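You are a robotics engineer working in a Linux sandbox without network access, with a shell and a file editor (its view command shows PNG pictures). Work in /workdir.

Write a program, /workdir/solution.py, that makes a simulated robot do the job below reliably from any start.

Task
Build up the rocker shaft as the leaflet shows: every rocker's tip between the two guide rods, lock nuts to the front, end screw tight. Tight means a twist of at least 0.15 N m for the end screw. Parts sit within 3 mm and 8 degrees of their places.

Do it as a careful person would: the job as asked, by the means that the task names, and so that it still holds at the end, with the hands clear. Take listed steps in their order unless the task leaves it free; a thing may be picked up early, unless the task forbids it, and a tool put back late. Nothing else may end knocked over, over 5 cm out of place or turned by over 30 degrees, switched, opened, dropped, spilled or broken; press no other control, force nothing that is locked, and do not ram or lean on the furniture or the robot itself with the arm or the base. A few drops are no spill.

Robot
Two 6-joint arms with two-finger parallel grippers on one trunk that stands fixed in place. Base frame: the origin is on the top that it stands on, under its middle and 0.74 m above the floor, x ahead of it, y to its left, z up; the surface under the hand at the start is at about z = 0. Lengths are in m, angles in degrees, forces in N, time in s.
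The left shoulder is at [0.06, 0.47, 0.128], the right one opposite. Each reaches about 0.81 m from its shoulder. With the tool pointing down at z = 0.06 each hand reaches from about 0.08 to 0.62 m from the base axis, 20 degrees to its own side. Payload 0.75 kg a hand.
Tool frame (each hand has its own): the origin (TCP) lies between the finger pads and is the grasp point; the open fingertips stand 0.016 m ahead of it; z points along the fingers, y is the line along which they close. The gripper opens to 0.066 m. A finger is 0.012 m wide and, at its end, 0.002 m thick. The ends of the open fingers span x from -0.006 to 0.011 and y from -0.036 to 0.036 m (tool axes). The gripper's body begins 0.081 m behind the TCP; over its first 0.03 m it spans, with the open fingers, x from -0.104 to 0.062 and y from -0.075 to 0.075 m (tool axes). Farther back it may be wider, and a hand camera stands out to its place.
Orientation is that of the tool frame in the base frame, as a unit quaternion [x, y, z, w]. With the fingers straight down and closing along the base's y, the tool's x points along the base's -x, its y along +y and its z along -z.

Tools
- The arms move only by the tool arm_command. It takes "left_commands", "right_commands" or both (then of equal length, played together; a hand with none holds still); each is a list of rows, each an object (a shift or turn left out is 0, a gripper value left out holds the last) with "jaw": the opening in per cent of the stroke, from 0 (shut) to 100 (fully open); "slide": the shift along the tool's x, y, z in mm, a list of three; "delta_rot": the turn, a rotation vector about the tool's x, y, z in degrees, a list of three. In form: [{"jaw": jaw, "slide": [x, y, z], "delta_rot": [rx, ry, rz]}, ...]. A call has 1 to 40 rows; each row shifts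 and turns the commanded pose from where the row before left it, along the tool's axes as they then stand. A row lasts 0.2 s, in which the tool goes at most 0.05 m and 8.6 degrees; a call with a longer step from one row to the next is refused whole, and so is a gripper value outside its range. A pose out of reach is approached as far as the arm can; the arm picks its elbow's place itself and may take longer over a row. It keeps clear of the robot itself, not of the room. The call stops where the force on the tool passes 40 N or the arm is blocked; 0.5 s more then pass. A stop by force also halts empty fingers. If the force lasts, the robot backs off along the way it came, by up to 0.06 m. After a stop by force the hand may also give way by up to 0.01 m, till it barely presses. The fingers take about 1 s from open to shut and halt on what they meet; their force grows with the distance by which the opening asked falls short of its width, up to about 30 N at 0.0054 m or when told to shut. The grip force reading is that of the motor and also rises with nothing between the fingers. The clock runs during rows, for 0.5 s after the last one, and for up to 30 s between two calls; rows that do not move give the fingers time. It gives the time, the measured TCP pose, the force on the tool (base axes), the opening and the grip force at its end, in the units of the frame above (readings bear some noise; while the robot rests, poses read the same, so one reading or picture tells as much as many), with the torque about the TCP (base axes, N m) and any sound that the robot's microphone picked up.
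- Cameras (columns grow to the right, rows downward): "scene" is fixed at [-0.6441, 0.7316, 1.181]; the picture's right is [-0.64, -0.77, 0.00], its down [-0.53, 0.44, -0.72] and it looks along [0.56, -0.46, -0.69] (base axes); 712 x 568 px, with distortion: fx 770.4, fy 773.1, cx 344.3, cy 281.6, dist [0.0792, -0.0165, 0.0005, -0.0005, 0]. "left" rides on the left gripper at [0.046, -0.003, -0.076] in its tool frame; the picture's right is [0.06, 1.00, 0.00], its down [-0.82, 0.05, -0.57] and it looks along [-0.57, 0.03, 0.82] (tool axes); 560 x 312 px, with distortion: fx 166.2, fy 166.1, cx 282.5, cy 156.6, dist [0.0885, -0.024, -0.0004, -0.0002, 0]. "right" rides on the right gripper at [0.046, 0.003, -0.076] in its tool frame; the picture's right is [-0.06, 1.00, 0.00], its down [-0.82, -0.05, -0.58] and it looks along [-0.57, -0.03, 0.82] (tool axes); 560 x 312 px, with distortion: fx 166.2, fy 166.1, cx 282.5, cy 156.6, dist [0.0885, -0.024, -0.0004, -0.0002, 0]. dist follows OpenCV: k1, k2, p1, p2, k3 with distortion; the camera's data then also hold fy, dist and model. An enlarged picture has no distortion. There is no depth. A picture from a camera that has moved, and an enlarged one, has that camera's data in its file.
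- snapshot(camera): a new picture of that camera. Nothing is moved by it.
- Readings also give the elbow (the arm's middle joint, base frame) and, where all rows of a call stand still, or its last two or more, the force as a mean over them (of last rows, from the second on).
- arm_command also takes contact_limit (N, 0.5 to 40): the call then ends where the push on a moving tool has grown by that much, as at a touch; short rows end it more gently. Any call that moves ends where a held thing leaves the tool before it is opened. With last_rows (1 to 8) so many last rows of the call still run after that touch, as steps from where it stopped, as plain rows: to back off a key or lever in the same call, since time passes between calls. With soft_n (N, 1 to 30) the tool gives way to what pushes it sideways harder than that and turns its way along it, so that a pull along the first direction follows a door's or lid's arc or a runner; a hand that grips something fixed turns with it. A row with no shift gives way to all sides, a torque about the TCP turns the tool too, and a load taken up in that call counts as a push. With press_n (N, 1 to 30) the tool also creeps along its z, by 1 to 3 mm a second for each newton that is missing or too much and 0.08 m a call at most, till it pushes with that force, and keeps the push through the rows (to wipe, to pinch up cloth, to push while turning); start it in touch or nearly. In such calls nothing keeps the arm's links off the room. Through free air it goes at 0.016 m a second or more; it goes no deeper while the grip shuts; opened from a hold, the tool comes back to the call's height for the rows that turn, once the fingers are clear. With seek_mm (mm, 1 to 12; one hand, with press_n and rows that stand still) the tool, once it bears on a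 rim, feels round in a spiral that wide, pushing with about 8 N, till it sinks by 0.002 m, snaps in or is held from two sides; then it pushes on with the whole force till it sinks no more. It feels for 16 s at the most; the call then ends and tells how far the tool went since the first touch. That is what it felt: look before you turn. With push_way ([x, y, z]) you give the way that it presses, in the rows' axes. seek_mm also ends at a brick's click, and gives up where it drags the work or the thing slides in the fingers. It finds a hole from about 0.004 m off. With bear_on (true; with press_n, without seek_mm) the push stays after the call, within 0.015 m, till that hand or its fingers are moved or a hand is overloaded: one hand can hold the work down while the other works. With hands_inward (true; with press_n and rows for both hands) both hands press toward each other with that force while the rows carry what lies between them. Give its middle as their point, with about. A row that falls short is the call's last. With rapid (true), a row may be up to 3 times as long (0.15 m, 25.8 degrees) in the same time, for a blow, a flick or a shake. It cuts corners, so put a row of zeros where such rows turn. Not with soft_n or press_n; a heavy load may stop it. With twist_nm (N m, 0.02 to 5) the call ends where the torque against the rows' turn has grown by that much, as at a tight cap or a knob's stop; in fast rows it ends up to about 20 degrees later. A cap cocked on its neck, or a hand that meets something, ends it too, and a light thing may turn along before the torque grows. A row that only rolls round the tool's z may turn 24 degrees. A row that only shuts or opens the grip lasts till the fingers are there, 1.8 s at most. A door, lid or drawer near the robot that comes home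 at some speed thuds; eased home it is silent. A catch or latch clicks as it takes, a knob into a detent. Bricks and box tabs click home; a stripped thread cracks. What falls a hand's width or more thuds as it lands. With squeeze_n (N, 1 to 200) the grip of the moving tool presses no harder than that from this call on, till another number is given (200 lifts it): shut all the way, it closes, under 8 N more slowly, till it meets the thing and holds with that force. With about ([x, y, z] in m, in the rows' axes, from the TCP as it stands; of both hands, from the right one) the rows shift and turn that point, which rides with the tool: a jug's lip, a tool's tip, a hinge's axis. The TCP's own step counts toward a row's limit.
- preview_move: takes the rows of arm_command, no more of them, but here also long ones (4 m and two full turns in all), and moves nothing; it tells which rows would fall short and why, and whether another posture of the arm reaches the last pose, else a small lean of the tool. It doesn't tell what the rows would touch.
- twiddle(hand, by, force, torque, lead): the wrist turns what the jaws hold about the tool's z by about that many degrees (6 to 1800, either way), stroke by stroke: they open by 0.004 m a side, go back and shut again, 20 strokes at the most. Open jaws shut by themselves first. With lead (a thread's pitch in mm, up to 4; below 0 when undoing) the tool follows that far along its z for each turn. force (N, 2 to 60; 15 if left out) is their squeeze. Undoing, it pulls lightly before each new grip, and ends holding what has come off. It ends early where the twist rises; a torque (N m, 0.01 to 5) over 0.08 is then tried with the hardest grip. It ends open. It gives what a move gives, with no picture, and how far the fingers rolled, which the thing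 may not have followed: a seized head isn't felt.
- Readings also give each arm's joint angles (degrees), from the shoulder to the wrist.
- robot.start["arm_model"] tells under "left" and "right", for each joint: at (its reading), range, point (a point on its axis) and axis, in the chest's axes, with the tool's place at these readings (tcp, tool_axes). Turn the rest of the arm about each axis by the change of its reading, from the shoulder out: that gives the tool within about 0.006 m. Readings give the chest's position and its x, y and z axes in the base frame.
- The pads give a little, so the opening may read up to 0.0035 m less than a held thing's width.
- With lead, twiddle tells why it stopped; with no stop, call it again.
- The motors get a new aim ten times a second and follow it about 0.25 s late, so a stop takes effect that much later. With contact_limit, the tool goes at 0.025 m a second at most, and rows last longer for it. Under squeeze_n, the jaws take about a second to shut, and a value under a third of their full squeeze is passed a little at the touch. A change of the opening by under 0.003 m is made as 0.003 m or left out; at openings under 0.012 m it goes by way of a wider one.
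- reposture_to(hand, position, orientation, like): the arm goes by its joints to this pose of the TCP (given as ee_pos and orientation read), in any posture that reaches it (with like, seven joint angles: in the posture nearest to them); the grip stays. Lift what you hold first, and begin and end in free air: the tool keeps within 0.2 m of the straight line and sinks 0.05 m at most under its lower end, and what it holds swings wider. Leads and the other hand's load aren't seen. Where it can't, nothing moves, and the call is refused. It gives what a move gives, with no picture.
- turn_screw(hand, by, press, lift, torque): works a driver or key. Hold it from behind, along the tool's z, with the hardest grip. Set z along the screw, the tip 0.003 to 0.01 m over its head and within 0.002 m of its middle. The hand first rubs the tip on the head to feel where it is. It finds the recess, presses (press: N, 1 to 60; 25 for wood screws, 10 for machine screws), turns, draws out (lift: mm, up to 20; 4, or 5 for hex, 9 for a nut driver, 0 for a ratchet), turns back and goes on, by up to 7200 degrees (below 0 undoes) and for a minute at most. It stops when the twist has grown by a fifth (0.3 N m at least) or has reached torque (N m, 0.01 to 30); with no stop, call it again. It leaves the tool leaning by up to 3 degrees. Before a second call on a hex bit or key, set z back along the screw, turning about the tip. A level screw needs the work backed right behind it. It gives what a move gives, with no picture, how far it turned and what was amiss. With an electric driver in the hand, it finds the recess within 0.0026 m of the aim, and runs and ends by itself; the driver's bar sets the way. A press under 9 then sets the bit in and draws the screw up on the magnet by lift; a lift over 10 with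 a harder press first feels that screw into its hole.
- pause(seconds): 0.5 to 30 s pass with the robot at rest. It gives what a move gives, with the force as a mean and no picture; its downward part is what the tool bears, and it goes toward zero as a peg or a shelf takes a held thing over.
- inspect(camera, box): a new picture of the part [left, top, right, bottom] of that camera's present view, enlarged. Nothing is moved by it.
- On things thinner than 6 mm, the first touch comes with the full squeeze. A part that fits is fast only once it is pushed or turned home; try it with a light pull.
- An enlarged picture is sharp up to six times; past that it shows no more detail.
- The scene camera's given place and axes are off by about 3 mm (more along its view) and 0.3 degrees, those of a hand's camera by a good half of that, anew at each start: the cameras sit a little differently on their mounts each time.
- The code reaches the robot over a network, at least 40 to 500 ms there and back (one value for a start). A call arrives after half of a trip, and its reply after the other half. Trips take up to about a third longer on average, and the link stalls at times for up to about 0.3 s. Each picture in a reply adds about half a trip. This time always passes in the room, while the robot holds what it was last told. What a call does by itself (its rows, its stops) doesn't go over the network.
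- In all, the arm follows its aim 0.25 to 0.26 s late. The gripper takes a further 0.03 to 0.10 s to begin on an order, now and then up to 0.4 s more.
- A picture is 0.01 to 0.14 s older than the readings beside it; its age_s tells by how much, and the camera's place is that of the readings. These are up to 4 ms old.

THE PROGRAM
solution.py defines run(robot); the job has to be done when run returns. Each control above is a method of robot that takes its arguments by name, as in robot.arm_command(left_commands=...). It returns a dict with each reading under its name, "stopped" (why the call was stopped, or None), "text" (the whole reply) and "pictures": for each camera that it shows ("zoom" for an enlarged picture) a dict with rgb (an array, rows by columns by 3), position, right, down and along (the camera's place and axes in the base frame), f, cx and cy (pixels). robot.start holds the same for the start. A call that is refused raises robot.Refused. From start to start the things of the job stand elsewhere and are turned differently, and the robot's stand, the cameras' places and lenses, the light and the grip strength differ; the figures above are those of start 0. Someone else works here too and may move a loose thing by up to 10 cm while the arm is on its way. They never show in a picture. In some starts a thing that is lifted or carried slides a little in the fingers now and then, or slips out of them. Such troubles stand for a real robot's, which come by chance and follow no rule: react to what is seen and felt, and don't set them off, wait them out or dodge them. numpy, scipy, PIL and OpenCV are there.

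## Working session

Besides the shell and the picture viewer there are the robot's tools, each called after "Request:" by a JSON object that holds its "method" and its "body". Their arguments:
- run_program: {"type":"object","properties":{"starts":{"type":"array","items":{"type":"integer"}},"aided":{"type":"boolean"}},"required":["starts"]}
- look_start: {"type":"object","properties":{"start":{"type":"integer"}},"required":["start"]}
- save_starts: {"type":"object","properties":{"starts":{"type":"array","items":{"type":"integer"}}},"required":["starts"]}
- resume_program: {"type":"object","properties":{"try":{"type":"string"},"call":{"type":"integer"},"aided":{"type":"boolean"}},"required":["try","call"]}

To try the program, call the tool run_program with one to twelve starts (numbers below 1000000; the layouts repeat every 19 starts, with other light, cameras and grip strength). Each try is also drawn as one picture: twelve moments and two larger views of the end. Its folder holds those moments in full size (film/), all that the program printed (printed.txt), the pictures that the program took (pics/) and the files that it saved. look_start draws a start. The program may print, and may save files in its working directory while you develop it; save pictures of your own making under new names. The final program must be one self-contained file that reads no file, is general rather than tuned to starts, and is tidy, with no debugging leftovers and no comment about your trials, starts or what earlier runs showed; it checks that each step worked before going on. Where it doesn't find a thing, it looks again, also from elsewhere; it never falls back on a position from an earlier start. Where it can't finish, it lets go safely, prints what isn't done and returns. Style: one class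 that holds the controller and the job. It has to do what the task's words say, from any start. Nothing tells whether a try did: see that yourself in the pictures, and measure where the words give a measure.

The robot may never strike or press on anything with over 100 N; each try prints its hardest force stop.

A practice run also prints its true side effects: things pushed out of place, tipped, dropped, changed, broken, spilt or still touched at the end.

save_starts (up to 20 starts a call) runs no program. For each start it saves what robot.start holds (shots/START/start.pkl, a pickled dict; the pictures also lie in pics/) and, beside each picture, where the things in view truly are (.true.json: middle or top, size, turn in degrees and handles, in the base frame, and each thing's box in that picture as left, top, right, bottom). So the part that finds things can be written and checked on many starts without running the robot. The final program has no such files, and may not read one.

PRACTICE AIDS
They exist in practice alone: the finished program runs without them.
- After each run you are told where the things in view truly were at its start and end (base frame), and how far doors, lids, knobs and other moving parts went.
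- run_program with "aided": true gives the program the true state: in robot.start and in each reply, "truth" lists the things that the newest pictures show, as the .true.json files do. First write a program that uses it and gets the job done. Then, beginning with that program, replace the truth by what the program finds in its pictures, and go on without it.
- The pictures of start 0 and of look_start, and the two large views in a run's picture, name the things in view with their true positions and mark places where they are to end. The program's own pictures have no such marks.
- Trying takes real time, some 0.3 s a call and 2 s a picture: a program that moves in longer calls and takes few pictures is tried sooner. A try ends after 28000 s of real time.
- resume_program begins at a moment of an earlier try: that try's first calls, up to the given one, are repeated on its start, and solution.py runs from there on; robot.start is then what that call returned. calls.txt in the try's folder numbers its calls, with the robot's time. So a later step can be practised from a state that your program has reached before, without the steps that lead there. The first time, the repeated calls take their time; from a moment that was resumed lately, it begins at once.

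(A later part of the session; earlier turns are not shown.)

```bash
cd /workdir/dev; cat src/f_screw.py
```

```text
    # The end screw and its key.

    def insert(self, thing, seat, R, depth):
        """Lowers the held screw or key so deep into the hole in the seat's top.

        Both are dark, so their ends are measured from higher up, where they stand clear. The
        last millimetre is felt: the end rests lightly on the rim and is nudged till it sinks.
        """
        hand, end = thing.hand, min(solid.low[2] for solid in thing.form.solids) * UP
        landmarks = [seat] + [part for part in self.stack[-3:] if part is not seat]

        def mouth():
            return seat.p + seat.form.height * UP

        def tip():
            p, axes = self.pose(thing)
            return p + axes @ end

        def aim(height, aside=0.):
            return self.aim_for(thing, mouth() + height * UP + aside - end, R, end, CENTRED)

        self.take_turn(hand)
        self.travel(hand, self.reach_aim(hand, aim(16)))
        if seat.kind == 'block' and not self.sees(self.look_at(hand, mouth(), 70), seat):
            self.lose(seat)
            raise self.Failed('the block is no longer where it was')
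        for _ in range(4):
            self.see_held(thing, landmarks)
            if self.misfit(hand, aim(16)) > 4:
                self.settle(hand, aim(16), 2, 3)
                self.see_held(thing, landmarks)
            self.track(self.look_at(hand, mouth() + 8 * UP, 20), [thing] + landmarks)
            self.nudge(hand, aim(7))
            self.settle(hand, aim(3), 1.3, 4)
            self.track(self.look_at(hand, mouth(), 20), landmarks)
            self.nudge(hand, aim(-1.5), False)
            aside = np.zeros(3)
            for count in range(10):
                if tip()[2] < mouth()[2] - 3.2:
                    break
                if count == 2:
                    self.track(self.look_at(hand, mouth(), 20), landmarks)
                    self.touches(thing, tip(), seat, mouth()[2] - 0.3)
                aside = np.clip(0.5 * aside + 0.3 * (mouth() - tip()) * [1, 1, 0], -2.5, 2.5)
                self.nudge(hand, aim(-4, aside), False)
            self.see_held(thing, landmarks)
            if tip()[2] < mouth()[2] - 2.5 and np.linalg.norm((tip() - mouth())[:2]) < 3:
                break
            self.shift(hand, (mouth()[2] + 16 - tip()[2]) * UP, 4)
        else:
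            raise self.Failed(f'the {thing.kind} did not go into its hole')
        if depth > 7:
            self.set_jaws(hand, 0, squeeze_n=LIGHT_GRIP)
        with suppress(self.Failed):                         # it may drop home by itself
            for height in np.linspace(-4, -depth, int(depth / 8) + 2)[1:]:
                self.nudge(hand, aim(height), False)

    def turns(self, hand, grip, low, high, yaws=range(-180, 180, 3), spare=1.5):
        """Those of the yaws in which this grip can lower a thing from high to low, the best first."""
        options = []
        for yaw in yaws:
            postures = [self.posture(hand, grip, p, turn(2, yaw), spare) for p in (low, high)]
            if all(q is not None for q in postures):
                options.append((self.strain(postures[1]), yaw))
        return [yaw for _, yaw in sorted(options)]

    def handiest(self, thing, leans, turns):
        """The plan to take a thing up that leaves the hand a good choice of turns where it has to go."""
        plans = [plan for lean in leans for plan in islice(self.plans(thing, self.grips(thing, [lean])), 3)]
        choices = [(min(len(turns(plan.hand, plan.grip)), 16), plan) for plan in plans]
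        choices.sort(key=lambda choice: choice[1].cost - choice[0])
        return self.first(plan for count, plan in choices if count)

    def screw_turns(self, hand, grip):
        return self.turns(hand, grip, self.on_shaft(SCREW_DROPPED), self.on_shaft(CAP_TOP + SCREW_LENGTH + 16))

    def set_screw(self):
        """Takes the screw from the block, or from where it fell, and stands it in the shaft's end."""
        screw = self.needed('screw')
        if screw.mounted:
            return
        if screw.lies:
            screw = self.fetch('screw')
        elif not screw.hand:
            self.pick(self.handiest(screw, (22, 28, 34, 40), self.screw_turns))
        hand = screw.hand
        self.insert(screw, self.stack[-1], turn(2, self.first(self.screw_turns(hand, self.grip_on(screw)))), 10)
        self.leave_standing(screw, self.on_shaft(SCREW_DROPPED), 26)
        self.shift(hand, 12 * UP - 20 * self.tool(hand)[1][:, 2])

    def leave_standing(self, thing, p, opening):
        """Lets go of the screw or the key, which then stands at p in its hole."""
        self.let_go(thing, opening)
        thing.p, thing.R, thing.lies, thing.toppled = p, turn(2, yaw_of(thing.R)), None, False
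        thing.mounted = p[2] > SHAFT_TOP
        self.doubt(thing, [1, 1, 1.5, 2, 2, 5])

    def dropped_in(self, thing):
        """Whether the screw or the key, which has left the fingers, stands in its hole on the shaft."""
        hand, p = thing.hand, self.pose(thing)[0]
        if thing.kind in ORDER or np.linalg.norm((p - self.jig.p)[:2]) > 10 or not self.the('screw'):
            return False
        z = SCREW_DROPPED if thing.kind == 'screw' else self.the('screw').p[2] + SCREW_HEAD - 5
        self.leave_standing(thing, self.on_shaft(z), 36)
        return self.sees(self.close_up(hand, thing), thing)

    def needed(self, kind):
        return self.search(f'the {kind}', lambda: self.the(kind))

    def first(self, options):
        for option in options:
            return option
        raise self.Failed('no grip reaches both places')

    def upright(self, point, depth):
        """The free hand that stands most upright with a point so deep between its fingertips, and its axes."""
        options = []
        for hand, lean, swing in product(SIDE, range(0, 34, 2), range(-60, 45, 10)):
            R = leaning(SIDE[hand] * (90 + swing), -lean)
            postures = [self.reach_aim(hand, self.aim_along(point + rise * UP, R, depth), 1.5) for rise in (-6, 30)]
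            if all(q is not None for q in postures) and not self.held(hand):
                unrolled = R @ turn(2, SIDE[hand] * postures[0][5])
                options.append((lean ** 2 / 60 + self.strain(postures[0]), hand, unrolled))
        return self.first(sorted(options, key=lambda option: option[0]))[1:]

    @staticmethod
    def aim_along(point, R, depth):
        """The aim that has the point on the last joint's axis, so deep between the fingertips."""
        inside = (FINGERTIP[2] - depth) * UP
        return aim_at(point - R @ inside, R, inside, CENTRED * [1, 1, 2.5, 1, 1, 0.5])

    def over_screw(self, screw):
        """Brings the hand that will twirl the screw over it; gives that hand and its axes."""
        hand, R = self.upright(screw.p + SCREW_HEAD * UP, 4)
        R = R @ turn(2, -STROKE_ANGLE / 2)
        self.take_turn(hand)
        self.travel(hand, self.reach_aim(hand, self.aim_along(screw.p + (SCREW_HEAD + 16) * UP, R, 4)), 28)
        self.gauge_screw(screw, hand)
        return hand, R

    def gauge_screw(self, screw, hand):
        """Measures how high the screw stands, and turns its model to the corners of its socket."""
        screw.p = self.on_shaft(screw.p[2])
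        self.doubt(screw, [0.2, 0.2, 1.5, 0.1, 0.1, 0.1])
        if not self.sees(self.look_at(hand, screw.p, 26), screw, self.stack[-3:]):
            raise self.Failed('the screw is not in the shaft')
        view = self.look_at(hand, screw.p + SCREW_HEAD * UP, 10)
        self.track(view, [screw, self.stack[-1]])
        rings = [level(circle(radius, corners=96), SCREW_HEAD - 0.4) + screw.p for radius in np.linspace(2.7, 3.5, 6)]
        shades = sample(view.smooth, self.project(view, np.array(rings))).sum((0, 2))
        screw.R = turn(2, -np.degrees(np.angle(-np.fft.fft(shades)[6])) / 6)

    def twirl(self, screw, hand, R, angles):
        """Turns the screw's head between the fingertips by each angle, and then looks at it."""
        aim = self.aim_along(screw.p + SCREW_HEAD * UP, R, np.clip(screw.p[2] + SCREW_HEAD - CAP_TOP - 3.5, 5, 8))
        self.slide(hand, aim, 5)
        self.settle(hand, aim, 1)
        for angle in angles:
            self.set_jaws(hand, 0, squeeze_n=10)
            whole = self.opening(hand) > 8 and self.roll(hand, angle)
            self.set_jaws(hand, 21)
            if not whole:
                break
            screw.p = screw.p - angle / 360 * SCREW_PITCH * UP
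            self.roll(hand, -angle)
        self.set_jaws(hand, 28)
        self.shift(hand, 16 * UP, 5)
        self.glide(hand, [self.reach_aim(hand, self.aim_along(screw.p + (SCREW_HEAD + 16) * UP, R, 4), -0.8)])
        self.gauge_screw(screw, hand)

    def run_screw_down(self):
        """Turns the screw in with the fingers till its head is nearly on the cap."""
        screw = self.the('screw')
        hand, R = self.over_screw(screw)
        for _ in range(10):
            before = screw.p[2]
            strokes = min(int((before - CAP_TOP - 1.2) / SCREW_PITCH * 360 / STROKE_ANGLE), 4)
            if strokes < 1:
                return
            self.twirl(screw, hand, R, [STROKE_ANGLE] * strokes)
            if before - 0.2 * strokes < screw.p[2] < CAP_TOP + 3:
                return
        if screw.p[2] > CAP_TOP + 4.5:
            raise self.Failed('the screw does not run down')

    def key_turns(self, hand, grip, **options):
        top = self.the('screw').p + SCREW_HEAD * UP
        return self.turns(hand, grip, top - 5 * UP, top + 16 * UP, **options)

    def line_up_socket(self, hand, grip):
        """Backs the screw off till its socket stands so that this grip can bring the key into it."""
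        screw = self.the('screw')
        for _ in range(8):
            yaws = np.array(self.key_turns(hand, grip))
            middle = np.degrees(np.angle(np.exp(1j * np.radians(yaws)).sum()))
            if abs(wrap(6 * (yaw_of(screw.R) - middle))) / 6 < 1.5 * len(yaws) - 8:
                return
            twirling, R = self.over_screw(screw)
            self.twirl(screw, twirling, R, [(yaw_of(screw.R) - middle) % 60 - 60])

    def set_key(self):
        """Takes the key from the block and stands it in the screw's socket."""
        screw, key = self.the('screw'), self.key_in_block()
        if key.mounted:
            return
        if key.hand and not self.key_turns(key.hand, self.grip_on(key)):
            self.put_key_back()
            key = self.key_in_block()
        if not key.hand:
            plan = self.handiest(key, (-35, -40, -45), self.key_turns)
            self.line_up_socket(plan.hand, plan.grip)
            self.pick(plan)
        hand, grip = key.hand, self.grip_on(key)
        if not self.key_turns(hand, grip, yaws=yaw_of(screw.R) + np.arange(0, 360, 60), spare=0.5):
            self.line_up_socket(hand, grip)
        yaw = self.first(self.key_turns(hand, grip, yaws=yaw_of(screw.R) + np.arange(0, 360, 60), spare=0.5))
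        self.insert(key, screw, turn(2, yaw), 6)
        self.leave_standing(key, self.pose(key)[0], 36)
        self.shift(hand, 25 * UP - 20 * self.tool(hand)[1][:, 2], 6)

    def find_standing_key(self, key, hand):
        """Measures the key where it stands in the screw; with nothing green there, it has fallen out."""
        view, yaw, scores = self.close_up(hand, key), yaw_of(key.R), {}
        key.p = self.on_shaft(key.p[2])
        for more in range(-90, 90, 6):
            key.R = turn(2, yaw + more)
            edges = self.edges(view, key)
            scores[more] = self.match(view, edges, 6 / edges.pixel)[0] - abs(more) / 1000
        key.R = turn(2, yaw + max(scores, key=scores.get))
        self.doubt(key, [0.4, 0.4, 1.5, 2.5, 2.5, 6])
        if self.sees(view, key, self.stack[-2:]):
            return
        handle = sample(view.rgb, self.project(view, level(circle(12), HANDLE[2]) + key.p))
        if 'green' not in tint_of(handle, np.median(view.rgb, (0, 1))):
            self.fallen.add('key')
            self.lose(key)
        raise self.Failed('the key is not in the screw')

    def across(self, key, hand, R, height):
        """The aim with the fingers on both sides of the key's handle and the most room to turn it."""
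        y = np.cross(R[:, 2], key.R[:, 0])
        aims = [self.aim_along(key.p + key.R @ HANDLE + height * UP, np.c_[np.cross(side, R[:, 2]), side, R[:, 2]], 7)
                for side in (y / np.linalg.norm(y), -y / np.linalg.norm(y))]
        postures = [self.reach_aim(hand, aim, -0.8) for aim in aims]
        return self.first(aim for _, aim in sorted(((-SIDE[hand] * q[5], aim) for q, aim in zip(postures, aims)
                                                    if q is not None), key=lambda option: option[0]))

    def twist(self, hand):
        """The torque against a clockwise turn of the last joint, with that joint's friction."""
        return -np.dot(self.reply[hand + '_torque'], self.read_pose(hand)[1][:, 2])

    def tighten(self):
        """Turns the key by its handle, which lies loosely between the fingers, till the twist has risen."""
        if self.tight:
            return
        if self.needed('key').lies and not self.the('key').hand:
            self.over_screw(self.the('screw'))              # the key may have turned it before it fell
        self.set_key()
        key = self.the('key')
        hand, R = self.upright(key.p + key.R @ HANDLE, 7)
        self.take_turn(hand)
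        for _ in range(12):
            self.travel(hand, self.reach_aim(hand, self.across(key, hand, R, 30), -0.8), 44)
            self.find_standing_key(key, hand)
            self.travel(hand, self.reach_aim(hand, self.across(key, hand, R, 25), -0.8))
            aim = self.across(key, hand, R, 0)
            self.slide(hand, aim, 5)
            self.settle(hand, aim, 1)
            self.set_jaws(hand, 22, squeeze_n=200)
            start = self.joints(hand)[5]
            while SIDE[hand] * self.joints(hand)[5] > -155 and self.roll(hand, 12) and self.twist(hand) < TIGHT:
                pass
            self.tight = self.twist(hand) >= TIGHT
            key.R = turn(2, -max(abs(self.joints(hand)[5] - start) - 20, 0)) @ key.R
            self.set_jaws(hand, 44)
            self.shift(hand, 30 * UP)
            self.find_standing_key(key, hand)
            if self.tight:
                return
        raise self.Failed('the screw did not come tight')

    def home_turns(self, hand, grip):
        """The yaws in which this grip can put the key back into the block as it stood."""
        bottom = self.needed('block').p + IN_BLOCK['key']
        yaws = yaw_of(self.key_home) + np.array([0, 180, 10, -10, 190, 170, 20, -20, 200, 160])
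        return [yaw for yaw in yaws if self.turns(hand, grip, bottom, bottom + 46 * UP, [yaw], 3)
                and self.clearance(hand, self.posture(hand, grip, bottom, turn(2, yaw)), 36, [self.the('key')]) > 0]

    def put_key_back(self):
        """Brings the key to its hole in the block, from the screw or from where it fell."""
        key = self.needed('key')
        if key.mounted:
            plans = list(self.plans(key, self.grips(key, range(0, -56, -5))))
            self.pick(self.first(plan for least in (3, 1, 0) for plan in plans
                                 if len(self.home_turns(plan.hand, plan.grip)) >= least))
        if not key.hand and not key.lies:
            return
        key = self.fetch('key')
        hand, block = key.hand, self.needed('block')
        self.insert(key, block, turn(2, self.first(self.home_turns(hand, self.grip_on(key)))), 30)
        self.leave_standing(key, block.p + IN_BLOCK['key'], 36)
        self.shift(hand, -HOVER * self.tool(hand)[1][:, 2], 6)
        if not self.sees(self.close_up(hand, key), key, [block]):
            self.fallen.add('key')
            self.lose(key)
            raise self.Failed('the key is not in the block')

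    def key_in_block(self):
        """The key; if it has fallen, it is first stood in the block again."""
        if self.needed('key').lies:
            self.put_key_back()
        return self.needed('key')
```

```bash
cd /workdir/dev; cat src/e_hand.py
```

```text
    # Planning.

    @staticmethod
    def grips(part, leans):
        """The tool's poses in the part's frame. A part that is upside down is best taken from far aside."""
        options, rest = [], part.lies or STANDING[part.kind]
        best_lean = 60 if part.toppled and not part.lies else 30
        for (point, heading, width, cost, *side_lean), lean in product(rest.grips, leans):
            R, slant = rest.R.T @ leaning(heading, lean, *side_lean), np.sin(np.radians(lean))
            point = np.r_[point[:2], max(point[2], 2.4 + 3.7 * abs(slant) - rest.height)] @ rest.R
            if not (part.kind == 'key' and part.lies and R[2, 2] < -0.72):     # its handle would be in the way
                options.append(Record(p=point - R @ (FINGERTIP - [3 * slant, 0, 0]), R=R, point=point, width=width,
                                      cost=cost + (abs(lean) - best_lean) ** 2 / 100 + 2 * (lean < 0)))
        return options

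    @staticmethod
    def hooks(part, tip, leans):
        """Grips of no width that put a tip, given in tool axes, into a part's bore."""
        return [Record(p=(part.form.height - 4) * UP - leaning(heading, lean) @ tip, R=leaning(heading, lean),
                       width=0, cost=(lean / 25) ** 2 + 2 * (lean < 0))
                for heading, lean in product(range(0, 360, 10), leans) if part.kind in ORDER and not part.lies]

    def grip_on(self, part):
        """The grip on a held part as it truly is."""
        return Record(p=-part.p @ part.R, R=part.R.T, width=self.opening(part.hand))

    @staticmethod
    def way_out(grip, part, R):
        """The direction in which the open hand leaves a part that is turned by R."""
        return -R @ grip.R[:, 2] if grip.width and (part.toppled or part.kind == 'key') else UP

    def posture(self, hand, grip, p, R, spare=1.5):
        """Joint readings for this grip on a part in the given pose, or None."""
        return self.reach(hand, p + R @ grip.p, R @ grip.R, spare)

    @staticmethod
    def strain(q):
        """A cost that grows as the wrist twists, the arm stretches and joints near their limits."""
        margins = np.minimum(q - JOINT_MIN, JOINT_MAX - q)
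        nearness = np.maximum(1 - margins / [5, 10, 35, 10, 20, 15], 0)
        return (q[3] / 45) ** 2 + (q[5] / 120) ** 2 + 3 * np.sum(nearness ** 2)

    def access(self, hand, grip, part, p, R, slack=0.):
        """The widest opening with which the hand can come to a part in this pose and lift it, or None.

        With it comes a cost that grows as the hand's room gets scarce.
        """
        shifts = [self.way_out(grip, part, R) * way for way in (0, 20, HOVER)] + [(20 if part.mounted else HOVER) * UP]
        postures = [self.posture(hand, grip, p + shift, R, 1.2 - slack) for shift in shifts]
        if any(q is None for q in postures):
            return None
        for gap, cost in ((20, 0), (13, 1), (8, 5)) if grip.width else [(0, 0)]:
            opening = min(grip.width + gap, STROKE)
            if self.clearance(hand, postures[0], opening, [part]) > -slack:
                room = min(self.clearance(hand, q, opening, [part]) for q in postures[1:3])
                if room > -slack:
                    return Record(opening=opening, cost=cost + 0.6 * max(10 - room, 0))
        return None

    def plans(self, part, grips, place=None, hands=SIDE):
        """The ways in which a hand can take a part, where it is or at that place, the best first."""
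        p, R = (place or part).p, (place or part).R
        plans, ready = [], []
        for hand, grip in product(hands, grips):
            q = self.posture(hand, grip, p, R, 1.2)
            if q is not None:
                failed = sum(max(1 - np.linalg.norm(q - tried) / 40, 0) for tried in part.spurned)
                plans.append(Record(part=part, hand=hand, grip=grip, q=q,
                                    cost=grip.cost + self.strain(q) + 2 * (SIDE[hand] * p[1] < 0) + 8 * failed))
        for plan in sorted(plans, key=cost_of):
            while ready and ready[0].cost <= plan.cost:
                yield ready.pop(0)
            access = self.access(plan.hand, plan.grip, part, p, R)
            if access:
                plan.opening, plan.cost = access.opening, plan.cost + access.cost
                ready = sorted(ready + [plan], key=cost_of)
        yield from ready

    def on_shaft(self, z):
        return self.jig.p + z * UP

    def next_height(self):
        if len(self.stack) >= ORDER.index('cap'):
            return CAP_SEAT
        return SEAT + sum(part.form.height for part in self.stack)

    def lift_aim(self, lift, z, back=0.):
        """The lifting hand's aim with its fingertips' upper corners at that height."""
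        R = self.jig.R @ leaning(lift.skew - 90 * lift.side, np.interp(z, (SEAT, LIFT_TOP), lift.leans))
        corner = self.on_shaft(z) + self.jig.R[:, 1] * lift.under - R[:, 2] * [1, 1, 0] * back / np.hypot(*R[:2, 2])
        return aim_at(corner - R @ TIP_CORNER, R, TIP_CORNER, CENTRED)

    def plan_lift(self, hand, kind):
        """How this hand can carry a part down the shaft on its fingertips, or None.

        From the free side the fingers fork round the shaft or reach under a rocker's tail.
        From between the rods they can only reach under a rocker's tip.
        """
        side = SIDE[hand] * np.sign(self.jig.R[1, 1])
        if kind not in ROCKERS and side < 0:
            return None
        under, opening = (0, 21) if kind not in ROCKERS else (20, 4) if side > 0 else (-31, 4)
        lifts = []
        for gap, skew, leans in product((18, 45), (0, 8, -8), product((44, 50, 56), (50, 56, 62))):
            lift = Record(hand=hand, side=side, under=under, opening=opening, skew=skew, leans=leans,
                          bottom=min(self.next_height() + gap, LIFT_TOP))
            descent = [(z, 0) for z in np.linspace(LIFT_TOP, lift.bottom, 7)]
            places = [(LIFT_TOP, LIFT_BACK), *descent, (lift.bottom, LIFT_BACK)]
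            postures = [self.reach_aim(hand, self.lift_aim(lift, *place), 1.5) for place in places]
            if all(q is not None for q in postures) and np.abs(np.diff(postures, axis=0)).max() < 35:
                lifts.append((gap / 3 + abs(skew) / 4 + max(map(self.strain, postures)), lift, postures))
        return next((lift for _, lift, postures in sorted(lifts, key=lambda option: option[0])
                     if all(self.clearance(hand, q, opening + 3 * (not under)) > -0.5 for q in postures[::-1])), None)

    def can_thread(self, hand):
        """A part that would fall far down the shaft needs the other hand to carry it down."""
        return self.next_height() > THREADED - SHORT_FALL or self.lifts[OTHER[hand]] is not None

    def seat_on_shaft(self, hand, grip, part):
        """The turn, and the lowest height, at which this grip can bring a part onto the shaft."""
        if not self.can_thread(hand) or not 12 < lean_of(grip.R) < 46:
            return None
        if part.kind in ROUND:
            turns = [turn(2, -SIDE[hand] * (90 + swing) - yaw_of(grip.R)) for swing in (0, 15, -15, 30, 45, 60)]
        else:
            turns = [self.jig.R @ turn(2, -90)]
        for R in turns:
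            if self.posture(hand, grip, self.on_shaft(SHAFT_TOP + HOVER), R) is not None:
                for z in np.maximum(THREADED + np.array([0, 5, 10]), self.next_height()):
                    q = self.posture(hand, grip, self.on_shaft(z), R)
                    if q is not None and self.clearance(hand, q, grip.width + 8, [part, *self.stack[-1:]]) > 0:
                        return Record(R=R, z=z)
        return None

    def delivers(self, hand, grip, part):
        """Whether this grip can bring a part to where it has to go; for the key that is the block."""
        if part.kind == 'screw':
            return 15 < lean_of(grip.R) < 48 and self.screw_turns(hand, grip)
        if part.kind == 'key':
            tip_shows = grip.width < 10 or lean_of(grip.R) < 0
            return tip_shows and grip.R[2, 2] < -0.4 and self.home_turns(hand, grip)
        return not part.toppled and self.seat_on_shaft(hand, grip, part)

    def direct_plan(self, part, place=None):
        """A plan that takes a part straight to its place, from where it is or from that place, or None."""
        leans = ALL_LEANS if part.kind not in ORDER else () if part.toppled else THREADING_LEANS
        return next((plan for plan in self.plans(part, self.grips(part, leans), place)
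                     if self.delivers(plan.hand, plan.grip, part)), None)

    @staticmethod
    def landing(grip, part):
        """The turn and the height in which a grip leaves a part on the table.

        A toppled part is turned as far toward upright as the table lets the hand go, and drops
        the rest of the way. The screw and the key can only lie.
        """
        if part.kind not in ORDER:
            goal = LYING[part.kind][0].R
        elif part.toppled:
            goal = turn(0, 0 if part.lies and grip.R[2, 2] < 0 else 180)
        else:
            return np.eye(3), 0.
        axis, hand = np.cross(UP, goal @ grip.R[:, 2]), hand_points(grip.width + 20)
        for tilt in range(0, 120, 3):
            R = from_rotvec(axis * tilt / (np.linalg.norm(axis) + 1e-9)) @ goal
            height = 2 - (part.form.corners @ R[2]).min()
            if (height + (grip.p + hand @ grip.R.T) @ R[2] > np.interp(hand[:, 2], [-81, 0], [11, 2.5])).all():
                break
        return R, height

    def free_places(self, hand, grip, part):
        """Places where this grip can put a part down, first those handy for a hand that can bring it to its place."""
        spots = np.array(list(product(range(120, 480, 25), range(-350, 351, 25), [8.])))
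        rooms = self.distance(spots, [body for body in self.bodies if body is not part])
        finishes = SIDE[hand] * self.needed('block').p[1] > 0 if part.kind == 'key' else self.can_thread(hand)
        handy = self.jig.p * [0, 1, 0] + [290, SIDE[hand] * (170 if finishes else -130), 0]
        (rest, height), places = self.landing(grip, part), []
        size = max(part.form.solids[0].size, 0.65 * part.form.height)
        for (spot, room), yaw in product(zip(spots * [1, 1, 0], rooms), range(-180, 180, 30)):
            R = self.jig.R @ turn(2, yaw - 90) @ rest
            p = spot + height * UP - R[:, 2] * [1, 1, 0] * part.form.height / 2
            q = self.posture(hand, grip, p, R, 4) if room > size + 22 else None
            if q is not None:
                awkward = -room / 15 if part.toppled else (part.kind not in ROUND) * (yaw / 60) ** 2
                places.append(Record(p=p, R=R, cost=self.strain(q) + np.linalg.norm(spot - handy) / 60 + awkward))
        for place in sorted(places, key=cost_of)[:300 if part.kind not in ORDER else 80]:
            access = self.access(hand, grip, part, place.p, place.R)
            if access and access.cost < (6 if part.toppled else 2):
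                place.opening = access.opening
                yield place

    def staging_place(self, hand, grip, part):
        """A free place where this grip can put a part down so that a better one can take it up."""
        for place in self.free_places(hand, grip, part):
            plan = self.direct_plan(part, place)
            if plan and plan.cost < (DETOUR if part.kind in ORDER else AWKWARD) - 4:
                return place
        return None

    def choose(self, parts):
        """The best plan to take any of these parts, or None."""
        best = min(filter(None, map(self.direct_plan, parts)), key=cost_of, default=None)
        if best and (best.cost < DETOUR or best.part.kind not in ORDER):
            return best
        plans = [plan for part in parts for plan in islice(self.plans(part, self.grips(part, ALL_LEANS)), 4)]
        for plan in sorted(plans, key=cost_of):
            if best and best.cost < plan.cost + DETOUR:
                break
            if any(self.free_places(plan.hand, plan.grip, plan.part)):
                return plan
        return best

    def raking_plan(self, part, hooks, hands=SIDE):
        """A plan to draw a part toward the middle of a hand's reach by one of these hooks, or None."""
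        others = [body for body in self.bodies if body is not part and body.hand is None]
        ways = [length * turn(2, angle)[:, 0] for length in (40, 70, 100, 130) for angle in range(0, 360, 15)]
        for plan in islice(self.plans(part, hooks, hands=hands), 6):
            toward = np.array([260, SIDE[plan.hand] * 170, 0]) - part.p
            for plan.way in sorted(ways, key=lambda way: np.linalg.norm(toward - way)):
                spots = part.p + np.linspace(0, plan.way, 6)[1:]
                room = self.distance(np.r_[[part.p], spots] + 8 * UP, others)
                if (np.linalg.norm(toward - plan.way) < np.linalg.norm(toward) - 20
                        and room.min() >= min(part.form.solids[0].size + 8, room[0] - 1)
                        and all(self.access(plan.hand, plan.grip, part, p, part.R) for p in spots)):
                    return plan
        return None

    def can_rake(self, part):
        return self.raking_plan(part, self.hooks(part, FINGERTIP, ALL_LEANS))

    def clearing_plan(self, part):
        """A plan to take away a neighbour that keeps a part from being drawn nearer, or None."""
        everything = self.bodies
        for other in self.loose():
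            if other is not part and np.linalg.norm(other.p - part.p) < 130:
                self.forget(other)
                helps, self.bodies = self.can_rake(part), everything
                plan = helps and self.choose([other])
                if plan and plan.cost < AWKWARD:
                    return plan
        return None

    # Handling.

    @staticmethod
    def aim_for(part, p, R, point=np.zeros(3), weights=SQUARELY):
        """The aim that gives the held part this pose; point is the part's point that matters."""
        return aim_at(p - R @ part.R.T @ part.p, R @ part.R.T, part.p + part.R @ point, weights)

    def reach_aim(self, hand, aim, spare=0.):
        return self.reach(hand, aim.p, aim.R, spare)

    def sees(self, view, body, landmarks=()):
        return any(found is body for found in self.track(view, [body, *landmarks])[0])

    def close_up(self, hand, part):
        p, R = self.pose(part)
        return self.look_at(hand, p + R[:, 2] * part.form.height / 2, 30 + part.form.height / 3)

    def follow_slip(self, view, key, reach, rolls):
        """Searches how far the held key has slid and swung between the fingers, and rolled about its handle.

        Its long sides match wherever it slides to, and would hold a fit back.
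        """
        edges, (p, R) = self.edges(view, key, spacing=4), self.tool(key.hand)
        if len(edges.points) < 15:
            return
        field, steps = edge_field(view.image, 2), np.arange(-reach, reach + 0.1, 0.5)
        slides, options = np.array(list(product(steps, [0], steps))), []
        for roll, swing in product(rolls, range(-14, 15)):
            axes = turn(1, swing) @ key.R @ turn(0, roll)
            origin = FINGERTIP + turn(1, swing) @ (key.p + key.R @ HANDLE - FINGERTIP) - axes @ HANDLE
            pixels = self.project(view, p + (origin + edges.local @ axes.T + slides[:, None]) @ R.T)
            sizes = np.linalg.norm(slides, axis=1) + 0.6 * np.hypot(swing, roll)
            scores = edge_strength(field, pixels, edges.normals).mean(1) - 0.006 * sizes
            best = scores.argmax()
            options.append(Record(score=scores[best], size=sizes[best], p=origin + slides[best], R=axes))
        slip = max(options, key=score_of)
        if slip.size > 1.2:
            key.p, key.R = slip.p, slip.R
            self.doubt(key, IN_HAND)

    def see_held(self, part, landmarks=()):
        """Measures how a part sits in the fingers."""
        view = self.close_up(part.hand, part)
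        if part.kind == 'key':
            for reach, rolls in ((8, [0]), (1, range(-14, 15)), (4, [0])):
                self.follow_slip(view, part, reach, rolls)
        if not self.sees(view, part, landmarks):
            raise self.Failed(f'the {part.kind} is not where the hand took it')

    def approach(self, plan):
        """Brings a hand to its grip, after looking whether the part is still there and the hand still has room."""
        hand, grip, part = plan.hand, plan.grip, plan.part
        support = [] if part.kind in ORDER or part.lies else self.stack[-2:] if part.mounted else [self.the('block')]

        def aim(way):
            return aim_at(part.p + part.R @ grip.p + way * self.way_out(grip, part, part.R), part.R @ grip.R)

        def look():
            if not (self.knows(part) and (self.sees(self.close_up(hand, part), part, support) or self.held(hand))):
                if not part.mounted:
                    self.lose(support[0] if support else part)
                raise self.Failed(f'the {part.kind} is no longer where it was')

        part.spurned.append(plan.q)
        self.take_turn(hand)
        self.travel(hand, self.reach_aim(hand, aim(HOVER)), plan.opening)
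        if not part.mounted:
            self.update(self.look_at(hand, part.p, 75))
        look()
        access = self.access(hand, grip, part, part.p, part.R, 1.2)
        if not access or access.opening < plan.opening or self.misfit(hand, aim(HOVER)) > 20:
            part.spurned.pop()
            raise self.Failed(f'the {part.kind} needs another grip')
        self.slide(hand, aim(14))
        look()
        self.settle(hand, aim(14), 1.5)
        self.slide(hand, aim(0.5), 6)
        self.settle(hand, aim(0), 1.5, 5 if grip.width else 2, False)

    def pick(self, plan):
        hand, grip, part = plan.hand, plan.grip, plan.part
        self.approach(plan)
        self.set_jaws(hand, 0, squeeze_n=200)
        if not 0.6 * grip.width - 1.5 < self.opening(hand) < grip.width + 5:
            self.set_jaws(hand, plan.opening)
            self.shift(hand, self.way_out(grip, part, part.R) * HOVER)
            raise self.Failed(f'the fingers did not catch the {part.kind}')
        if part.kind in ROCKERS and not part.lies:          # the jaws swing it round till its flanks lie against them
            skew = wrap(2 * yaw_of(grip.R)) / 2
            part.R = part.R @ turn(2, skew - np.clip(skew, -FLANK, FLANK))
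        p, R = self.tool(hand)
        rise, part.mounted = 20 if part.mounted else HOVER, False
        part.came_from, part.spurned = Record(p=part.p, R=part.R, opening=plan.opening), []
        part.hand, part.p, part.R = hand, (part.p - p) @ R, R.T @ part.R
        part.p[1] -= (part.p + part.R @ grip.point)[1]
        self.doubt(part, IN_HAND)
        self.shift(hand, rise * UP, 10 if part.kind in ORDER else 5)
        self.see_held(part)

    def rake(self, part):
        """Draws a part that no grip reaches well nearer by its bore, with the shut fingertips or else with the key."""
        def with_key(hand, grip):
            hooks = self.hooks(part, (5 * UP - grip.p) @ grip.R, lean_of(grip.R) - np.arange(15, 51, 5))
            return self.raking_plan(part, hooks, [hand])

        plan = self.can_rake(part)
        if not plan and part.kind in ORDER:
            key = self.key_in_block()
            grips = [grip for grip in self.grips(key, (-45, -35, -25)) if abs(grip.R[2, 1]) < 0.1]
            fetch = next((plan for plan in self.plans(key, grips)
                          if self.home_turns(plan.hand, plan.grip) and with_key(plan.hand, plan.grip)), None)
            if fetch:
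                self.pick(fetch)
                plan = with_key(key.hand, self.grip_on(key))
        if not plan:
            self.lose(part)
            raise self.Failed(f'the {part.kind} is out of reach')
        self.approach(plan)
        self.shift(plan.hand, plan.way, 4)
        self.shift(plan.hand, HOVER * UP)
        part.p = part.p + plan.way
        self.lose(part)

    def let_go(self, part, opening):
        hand = part.hand
        part.p, part.R = self.pose(part)
        part.hand = None
        self.set_jaws(hand, opening)

    def put_down(self, part):
        """Stands a held part on the table, where a good grip can take it up again if there is such a place."""
        hand, grip = part.hand, self.grip_on(part)
        place = self.staging_place(hand, grip, part) or next(self.free_places(hand, grip, part), part.came_from)

        def aim(height):
            return self.aim_for(part, place.p + height * UP, place.R)

        self.travel(hand, self.reach_aim(hand, aim(HOVER)))
        seen = self.sees(self.close_up(hand, part), part)
        self.slide(hand, aim(8))
        self.settle(hand, aim(6), 2)
        self.slide(hand, aim(-1.5), 4, False)
        if part.toppled and part.kind in ORDER and abs(place.R[2, 2]) < 0.6:
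            self.set_jaws(hand, 0, squeeze_n=2)
            self.shift(hand, -8 * self.tool(hand)[1][:, 2] * [1, 1, 0] - 3 * UP, 3)     # a drag helps it over
        self.let_go(part, place.opening)
        self.shift(hand, self.way_out(grip, part, part.R) * HOVER)
        if part.toppled or part.kind not in ORDER or not seen:
            self.fallen.add(part.kind)
            self.lose(part)
        else:
            part.p, part.R = part.p * [1, 1, 0], turn(2, yaw_of(part.R))
            self.doubt(part, [3, 3] + ON_TABLE[2:])
            self.update(self.look_at(hand, part.p, 60))

    def align(self, part, R, height, tolerance):
        """Brings the held part to that height over the shaft, going by what the hand's camera shows."""
        for _ in range(4):
            self.see_held(part, [self.jig])
            aim = self.aim_for(part, self.on_shaft(SHAFT_TOP + height), R, weights=CENTRED)
            if self.misfit(part.hand, aim) < tolerance:
                return
            self.settle(part.hand, aim, 0.8 * tolerance, 3)

    def thread(self, part, seat):
        """Slides the held part onto the shaft as far as the hand can go."""
        hand = part.hand

        def aim(z):
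            return self.aim_for(part, self.on_shaft(z), seat.R)

        def height():
            return self.pose(part)[0][2]

        self.travel(hand, self.reach_aim(hand, aim(SHAFT_TOP + 22)))
        self.align(part, seat.R, 22, 4)
        self.slide(hand, aim(SHAFT_TOP + 6))
        self.align(part, seat.R, 6, 0.9)
        for _ in range(3):
            if height() > SHAFT_TOP - 2.5:
                self.nudge(hand, aim(SHAFT_TOP - 6), False)
        if height() > SHAFT_TOP - 2.5:
            raise self.Failed(f'the {part.kind} did not go onto the shaft')
        self.set_jaws(hand, 0, squeeze_n=LIGHT_GRIP)
        for _ in range(7):
            if height() > seat.z + 2.5:
                self.nudge(hand, aim(max(height() - 9, seat.z)), False)
        if height() > seat.z + 5:
            raise self.Failed(f'the {part.kind} stuck on the shaft')

    def reach_under(self, lift):
        """Brings the lifting hand's fingertips in under the part that the other hand holds."""
        hand = lift.hand
        self.travel(hand, self.reach_aim(hand, self.lift_aim(lift, LIFT_TOP, LIFT_BACK)), lift.opening)
        for back, tolerance in ((14, 1.2), (0, 1.5)):
            self.sight_jig(lift, LIFT_TOP + 15)
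            self.slide(hand, self.lift_aim(lift, LIFT_TOP, back), 6)
            self.settle(hand, self.lift_aim(lift, LIFT_TOP, back), tolerance, 3)

    def sight_jig(self, lift, z):
        self.track(self.look_at(lift.hand, self.on_shaft(z), 50), [self.jig])

    def carry_down(self, lift):
        """Lowers the lifting hand along the shaft and draws it out from under its load."""
        hand = lift.hand
        stops = np.linspace(LIFT_TOP, lift.bottom, int((LIFT_TOP - lift.bottom) / 55) + 2)
        for high, low in zip(stops, stops[1:]):
            if high < LIFT_TOP:
                self.sight_jig(lift, high)
            way = [self.reach_aim(hand, self.lift_aim(lift, z), -0.8) for z in np.linspace(high, low, 7)[1:]]
            if any(q is None for q in way) or not self.glide(hand, way, 12, False):
                break
        p, R = self.tool(hand)
        self.slide(hand, self.lift_aim(lift, (p + R @ TIP_CORNER)[2], LIFT_BACK), 6)

    def take_or_rake(self, parts):
        """Takes one of these parts up, or else makes one easier to take."""
        plan = self.choose(parts)
        part = plan.part if plan else max(parts, key=lambda part: part.p[0])
        if not plan or plan.cost >= AWKWARD:
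            plan = None if self.can_rake(part) else self.clearing_plan(part) or plan
        if plan:
            self.pick(plan)
        else:
            self.rake(part)

    def put_away(self, thing):
        if thing.kind == 'key':
            self.put_key_back()
        else:
            self.put_down(thing)

    def fetch(self, kind):
        """Gets a part of this kind into a hand, by a grip that can bring it to its place."""
        for _ in range(10):
            part = next(filter(None, map(self.held, SIDE)), None)
            if part is None:
                self.take_or_rake(self.search(f'the {kind}', lambda: self.loose(kind)))
            elif part.kind != kind:
                self.put_away(part)
            elif self.delivers(part.hand, self.grip_on(part), part):
                return part
            else:
                self.put_down(part)
        raise self.Failed(f'no grip on the {kind} reaches its place')

    def slid_home(self, kind):
        """Takes a part that slipped out right over the shaft into the stack if it is plainly seen there."""
        if self.lost_at is None or np.linalg.norm((self.lost_at - self.jig.p)[:2]) > 25:
            return False
        part = self.new_body(kind, self.on_shaft(self.next_height()), yaw_of(self.jig.R) - 90)
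        part.mounted = True
        self.bodies.append(part)
        if self.seated(part, (0, 0, 25, -25), 0.7):
            self.stack.append(part)
            self.lost_at = None
            return True
        self.forget(part)
        return False

    def mount(self, number):
        """Puts the leaflet's part of that number onto the shaft."""
        kind = ORDER[number - 1]
        if len(self.stack) == number or self.slid_home(kind):
            return
        self.lifts = {hand: self.plan_lift(hand, kind) for hand in SIDE}
        part = self.fetch(kind)
        seat = self.seat_on_shaft(part.hand, self.grip_on(part), part)
        hand = part.hand
        lift = self.next_height() <= THREADED - SHORT_FALL and self.lifts[OTHER[hand]]
        self.thread(part, seat)
        if lift:
            self.reach_under(lift)
        self.let_go(part, self.opening(hand) + 9)
        part.mounted, part.p, part.R = True, self.on_shaft(self.next_height()), seat.R
        self.stack.append(part)
        self.shift(hand, (SHAFT_TOP + 45 - self.tool(hand)[0][2]) * UP)
        if lift:
            self.carry_down(lift)
        self.witness = lift.hand if lift else hand

    def seated(self, part, headings, least=0.):
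        """Looks whether a part sits on its seat, with more than the least agreement.

        The hands take turns to look, from these headings; None is from where the witness is.
        """
        seat, R = part.p[2], part.R
        for heading in headings:
            if heading is not None:
                hand, axes = OTHER[self.witness], leaning(heading + SIDE[self.witness] * 90, 50)
                q, self.witness = self.reach(hand, self.on_shaft(seat + 35) - axes @ (FINGERTIP + 75 * UP), axes), hand
                if q is None:
                    continue
                self.take_turn(hand)
                self.travel(hand, q, STROKE)
            self.doubt(part, [0.2, 0.2, 2, 0.2, 0.2, 3])
            view = self.look_at(self.witness, part.p + part.form.height * UP, 50)
            seen = self.sees(view, part, [self.jig]) and abs(part.p[2] - seat) < 3
            seen = seen and self.agreement(view, part) > least
            part.p = self.on_shaft(seat)
            if seen:
                part.state = self.jig.state                 # from now on it is one with the jig
                return True
            part.R = R
        return False

    def check_seat(self):
        part = self.stack[-1]
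        if part.state is not self.jig.state and not self.seated(part, (None, 0, 25, -25)):
            raise self.Failed(f'the {part.kind} is not on its seat')
```

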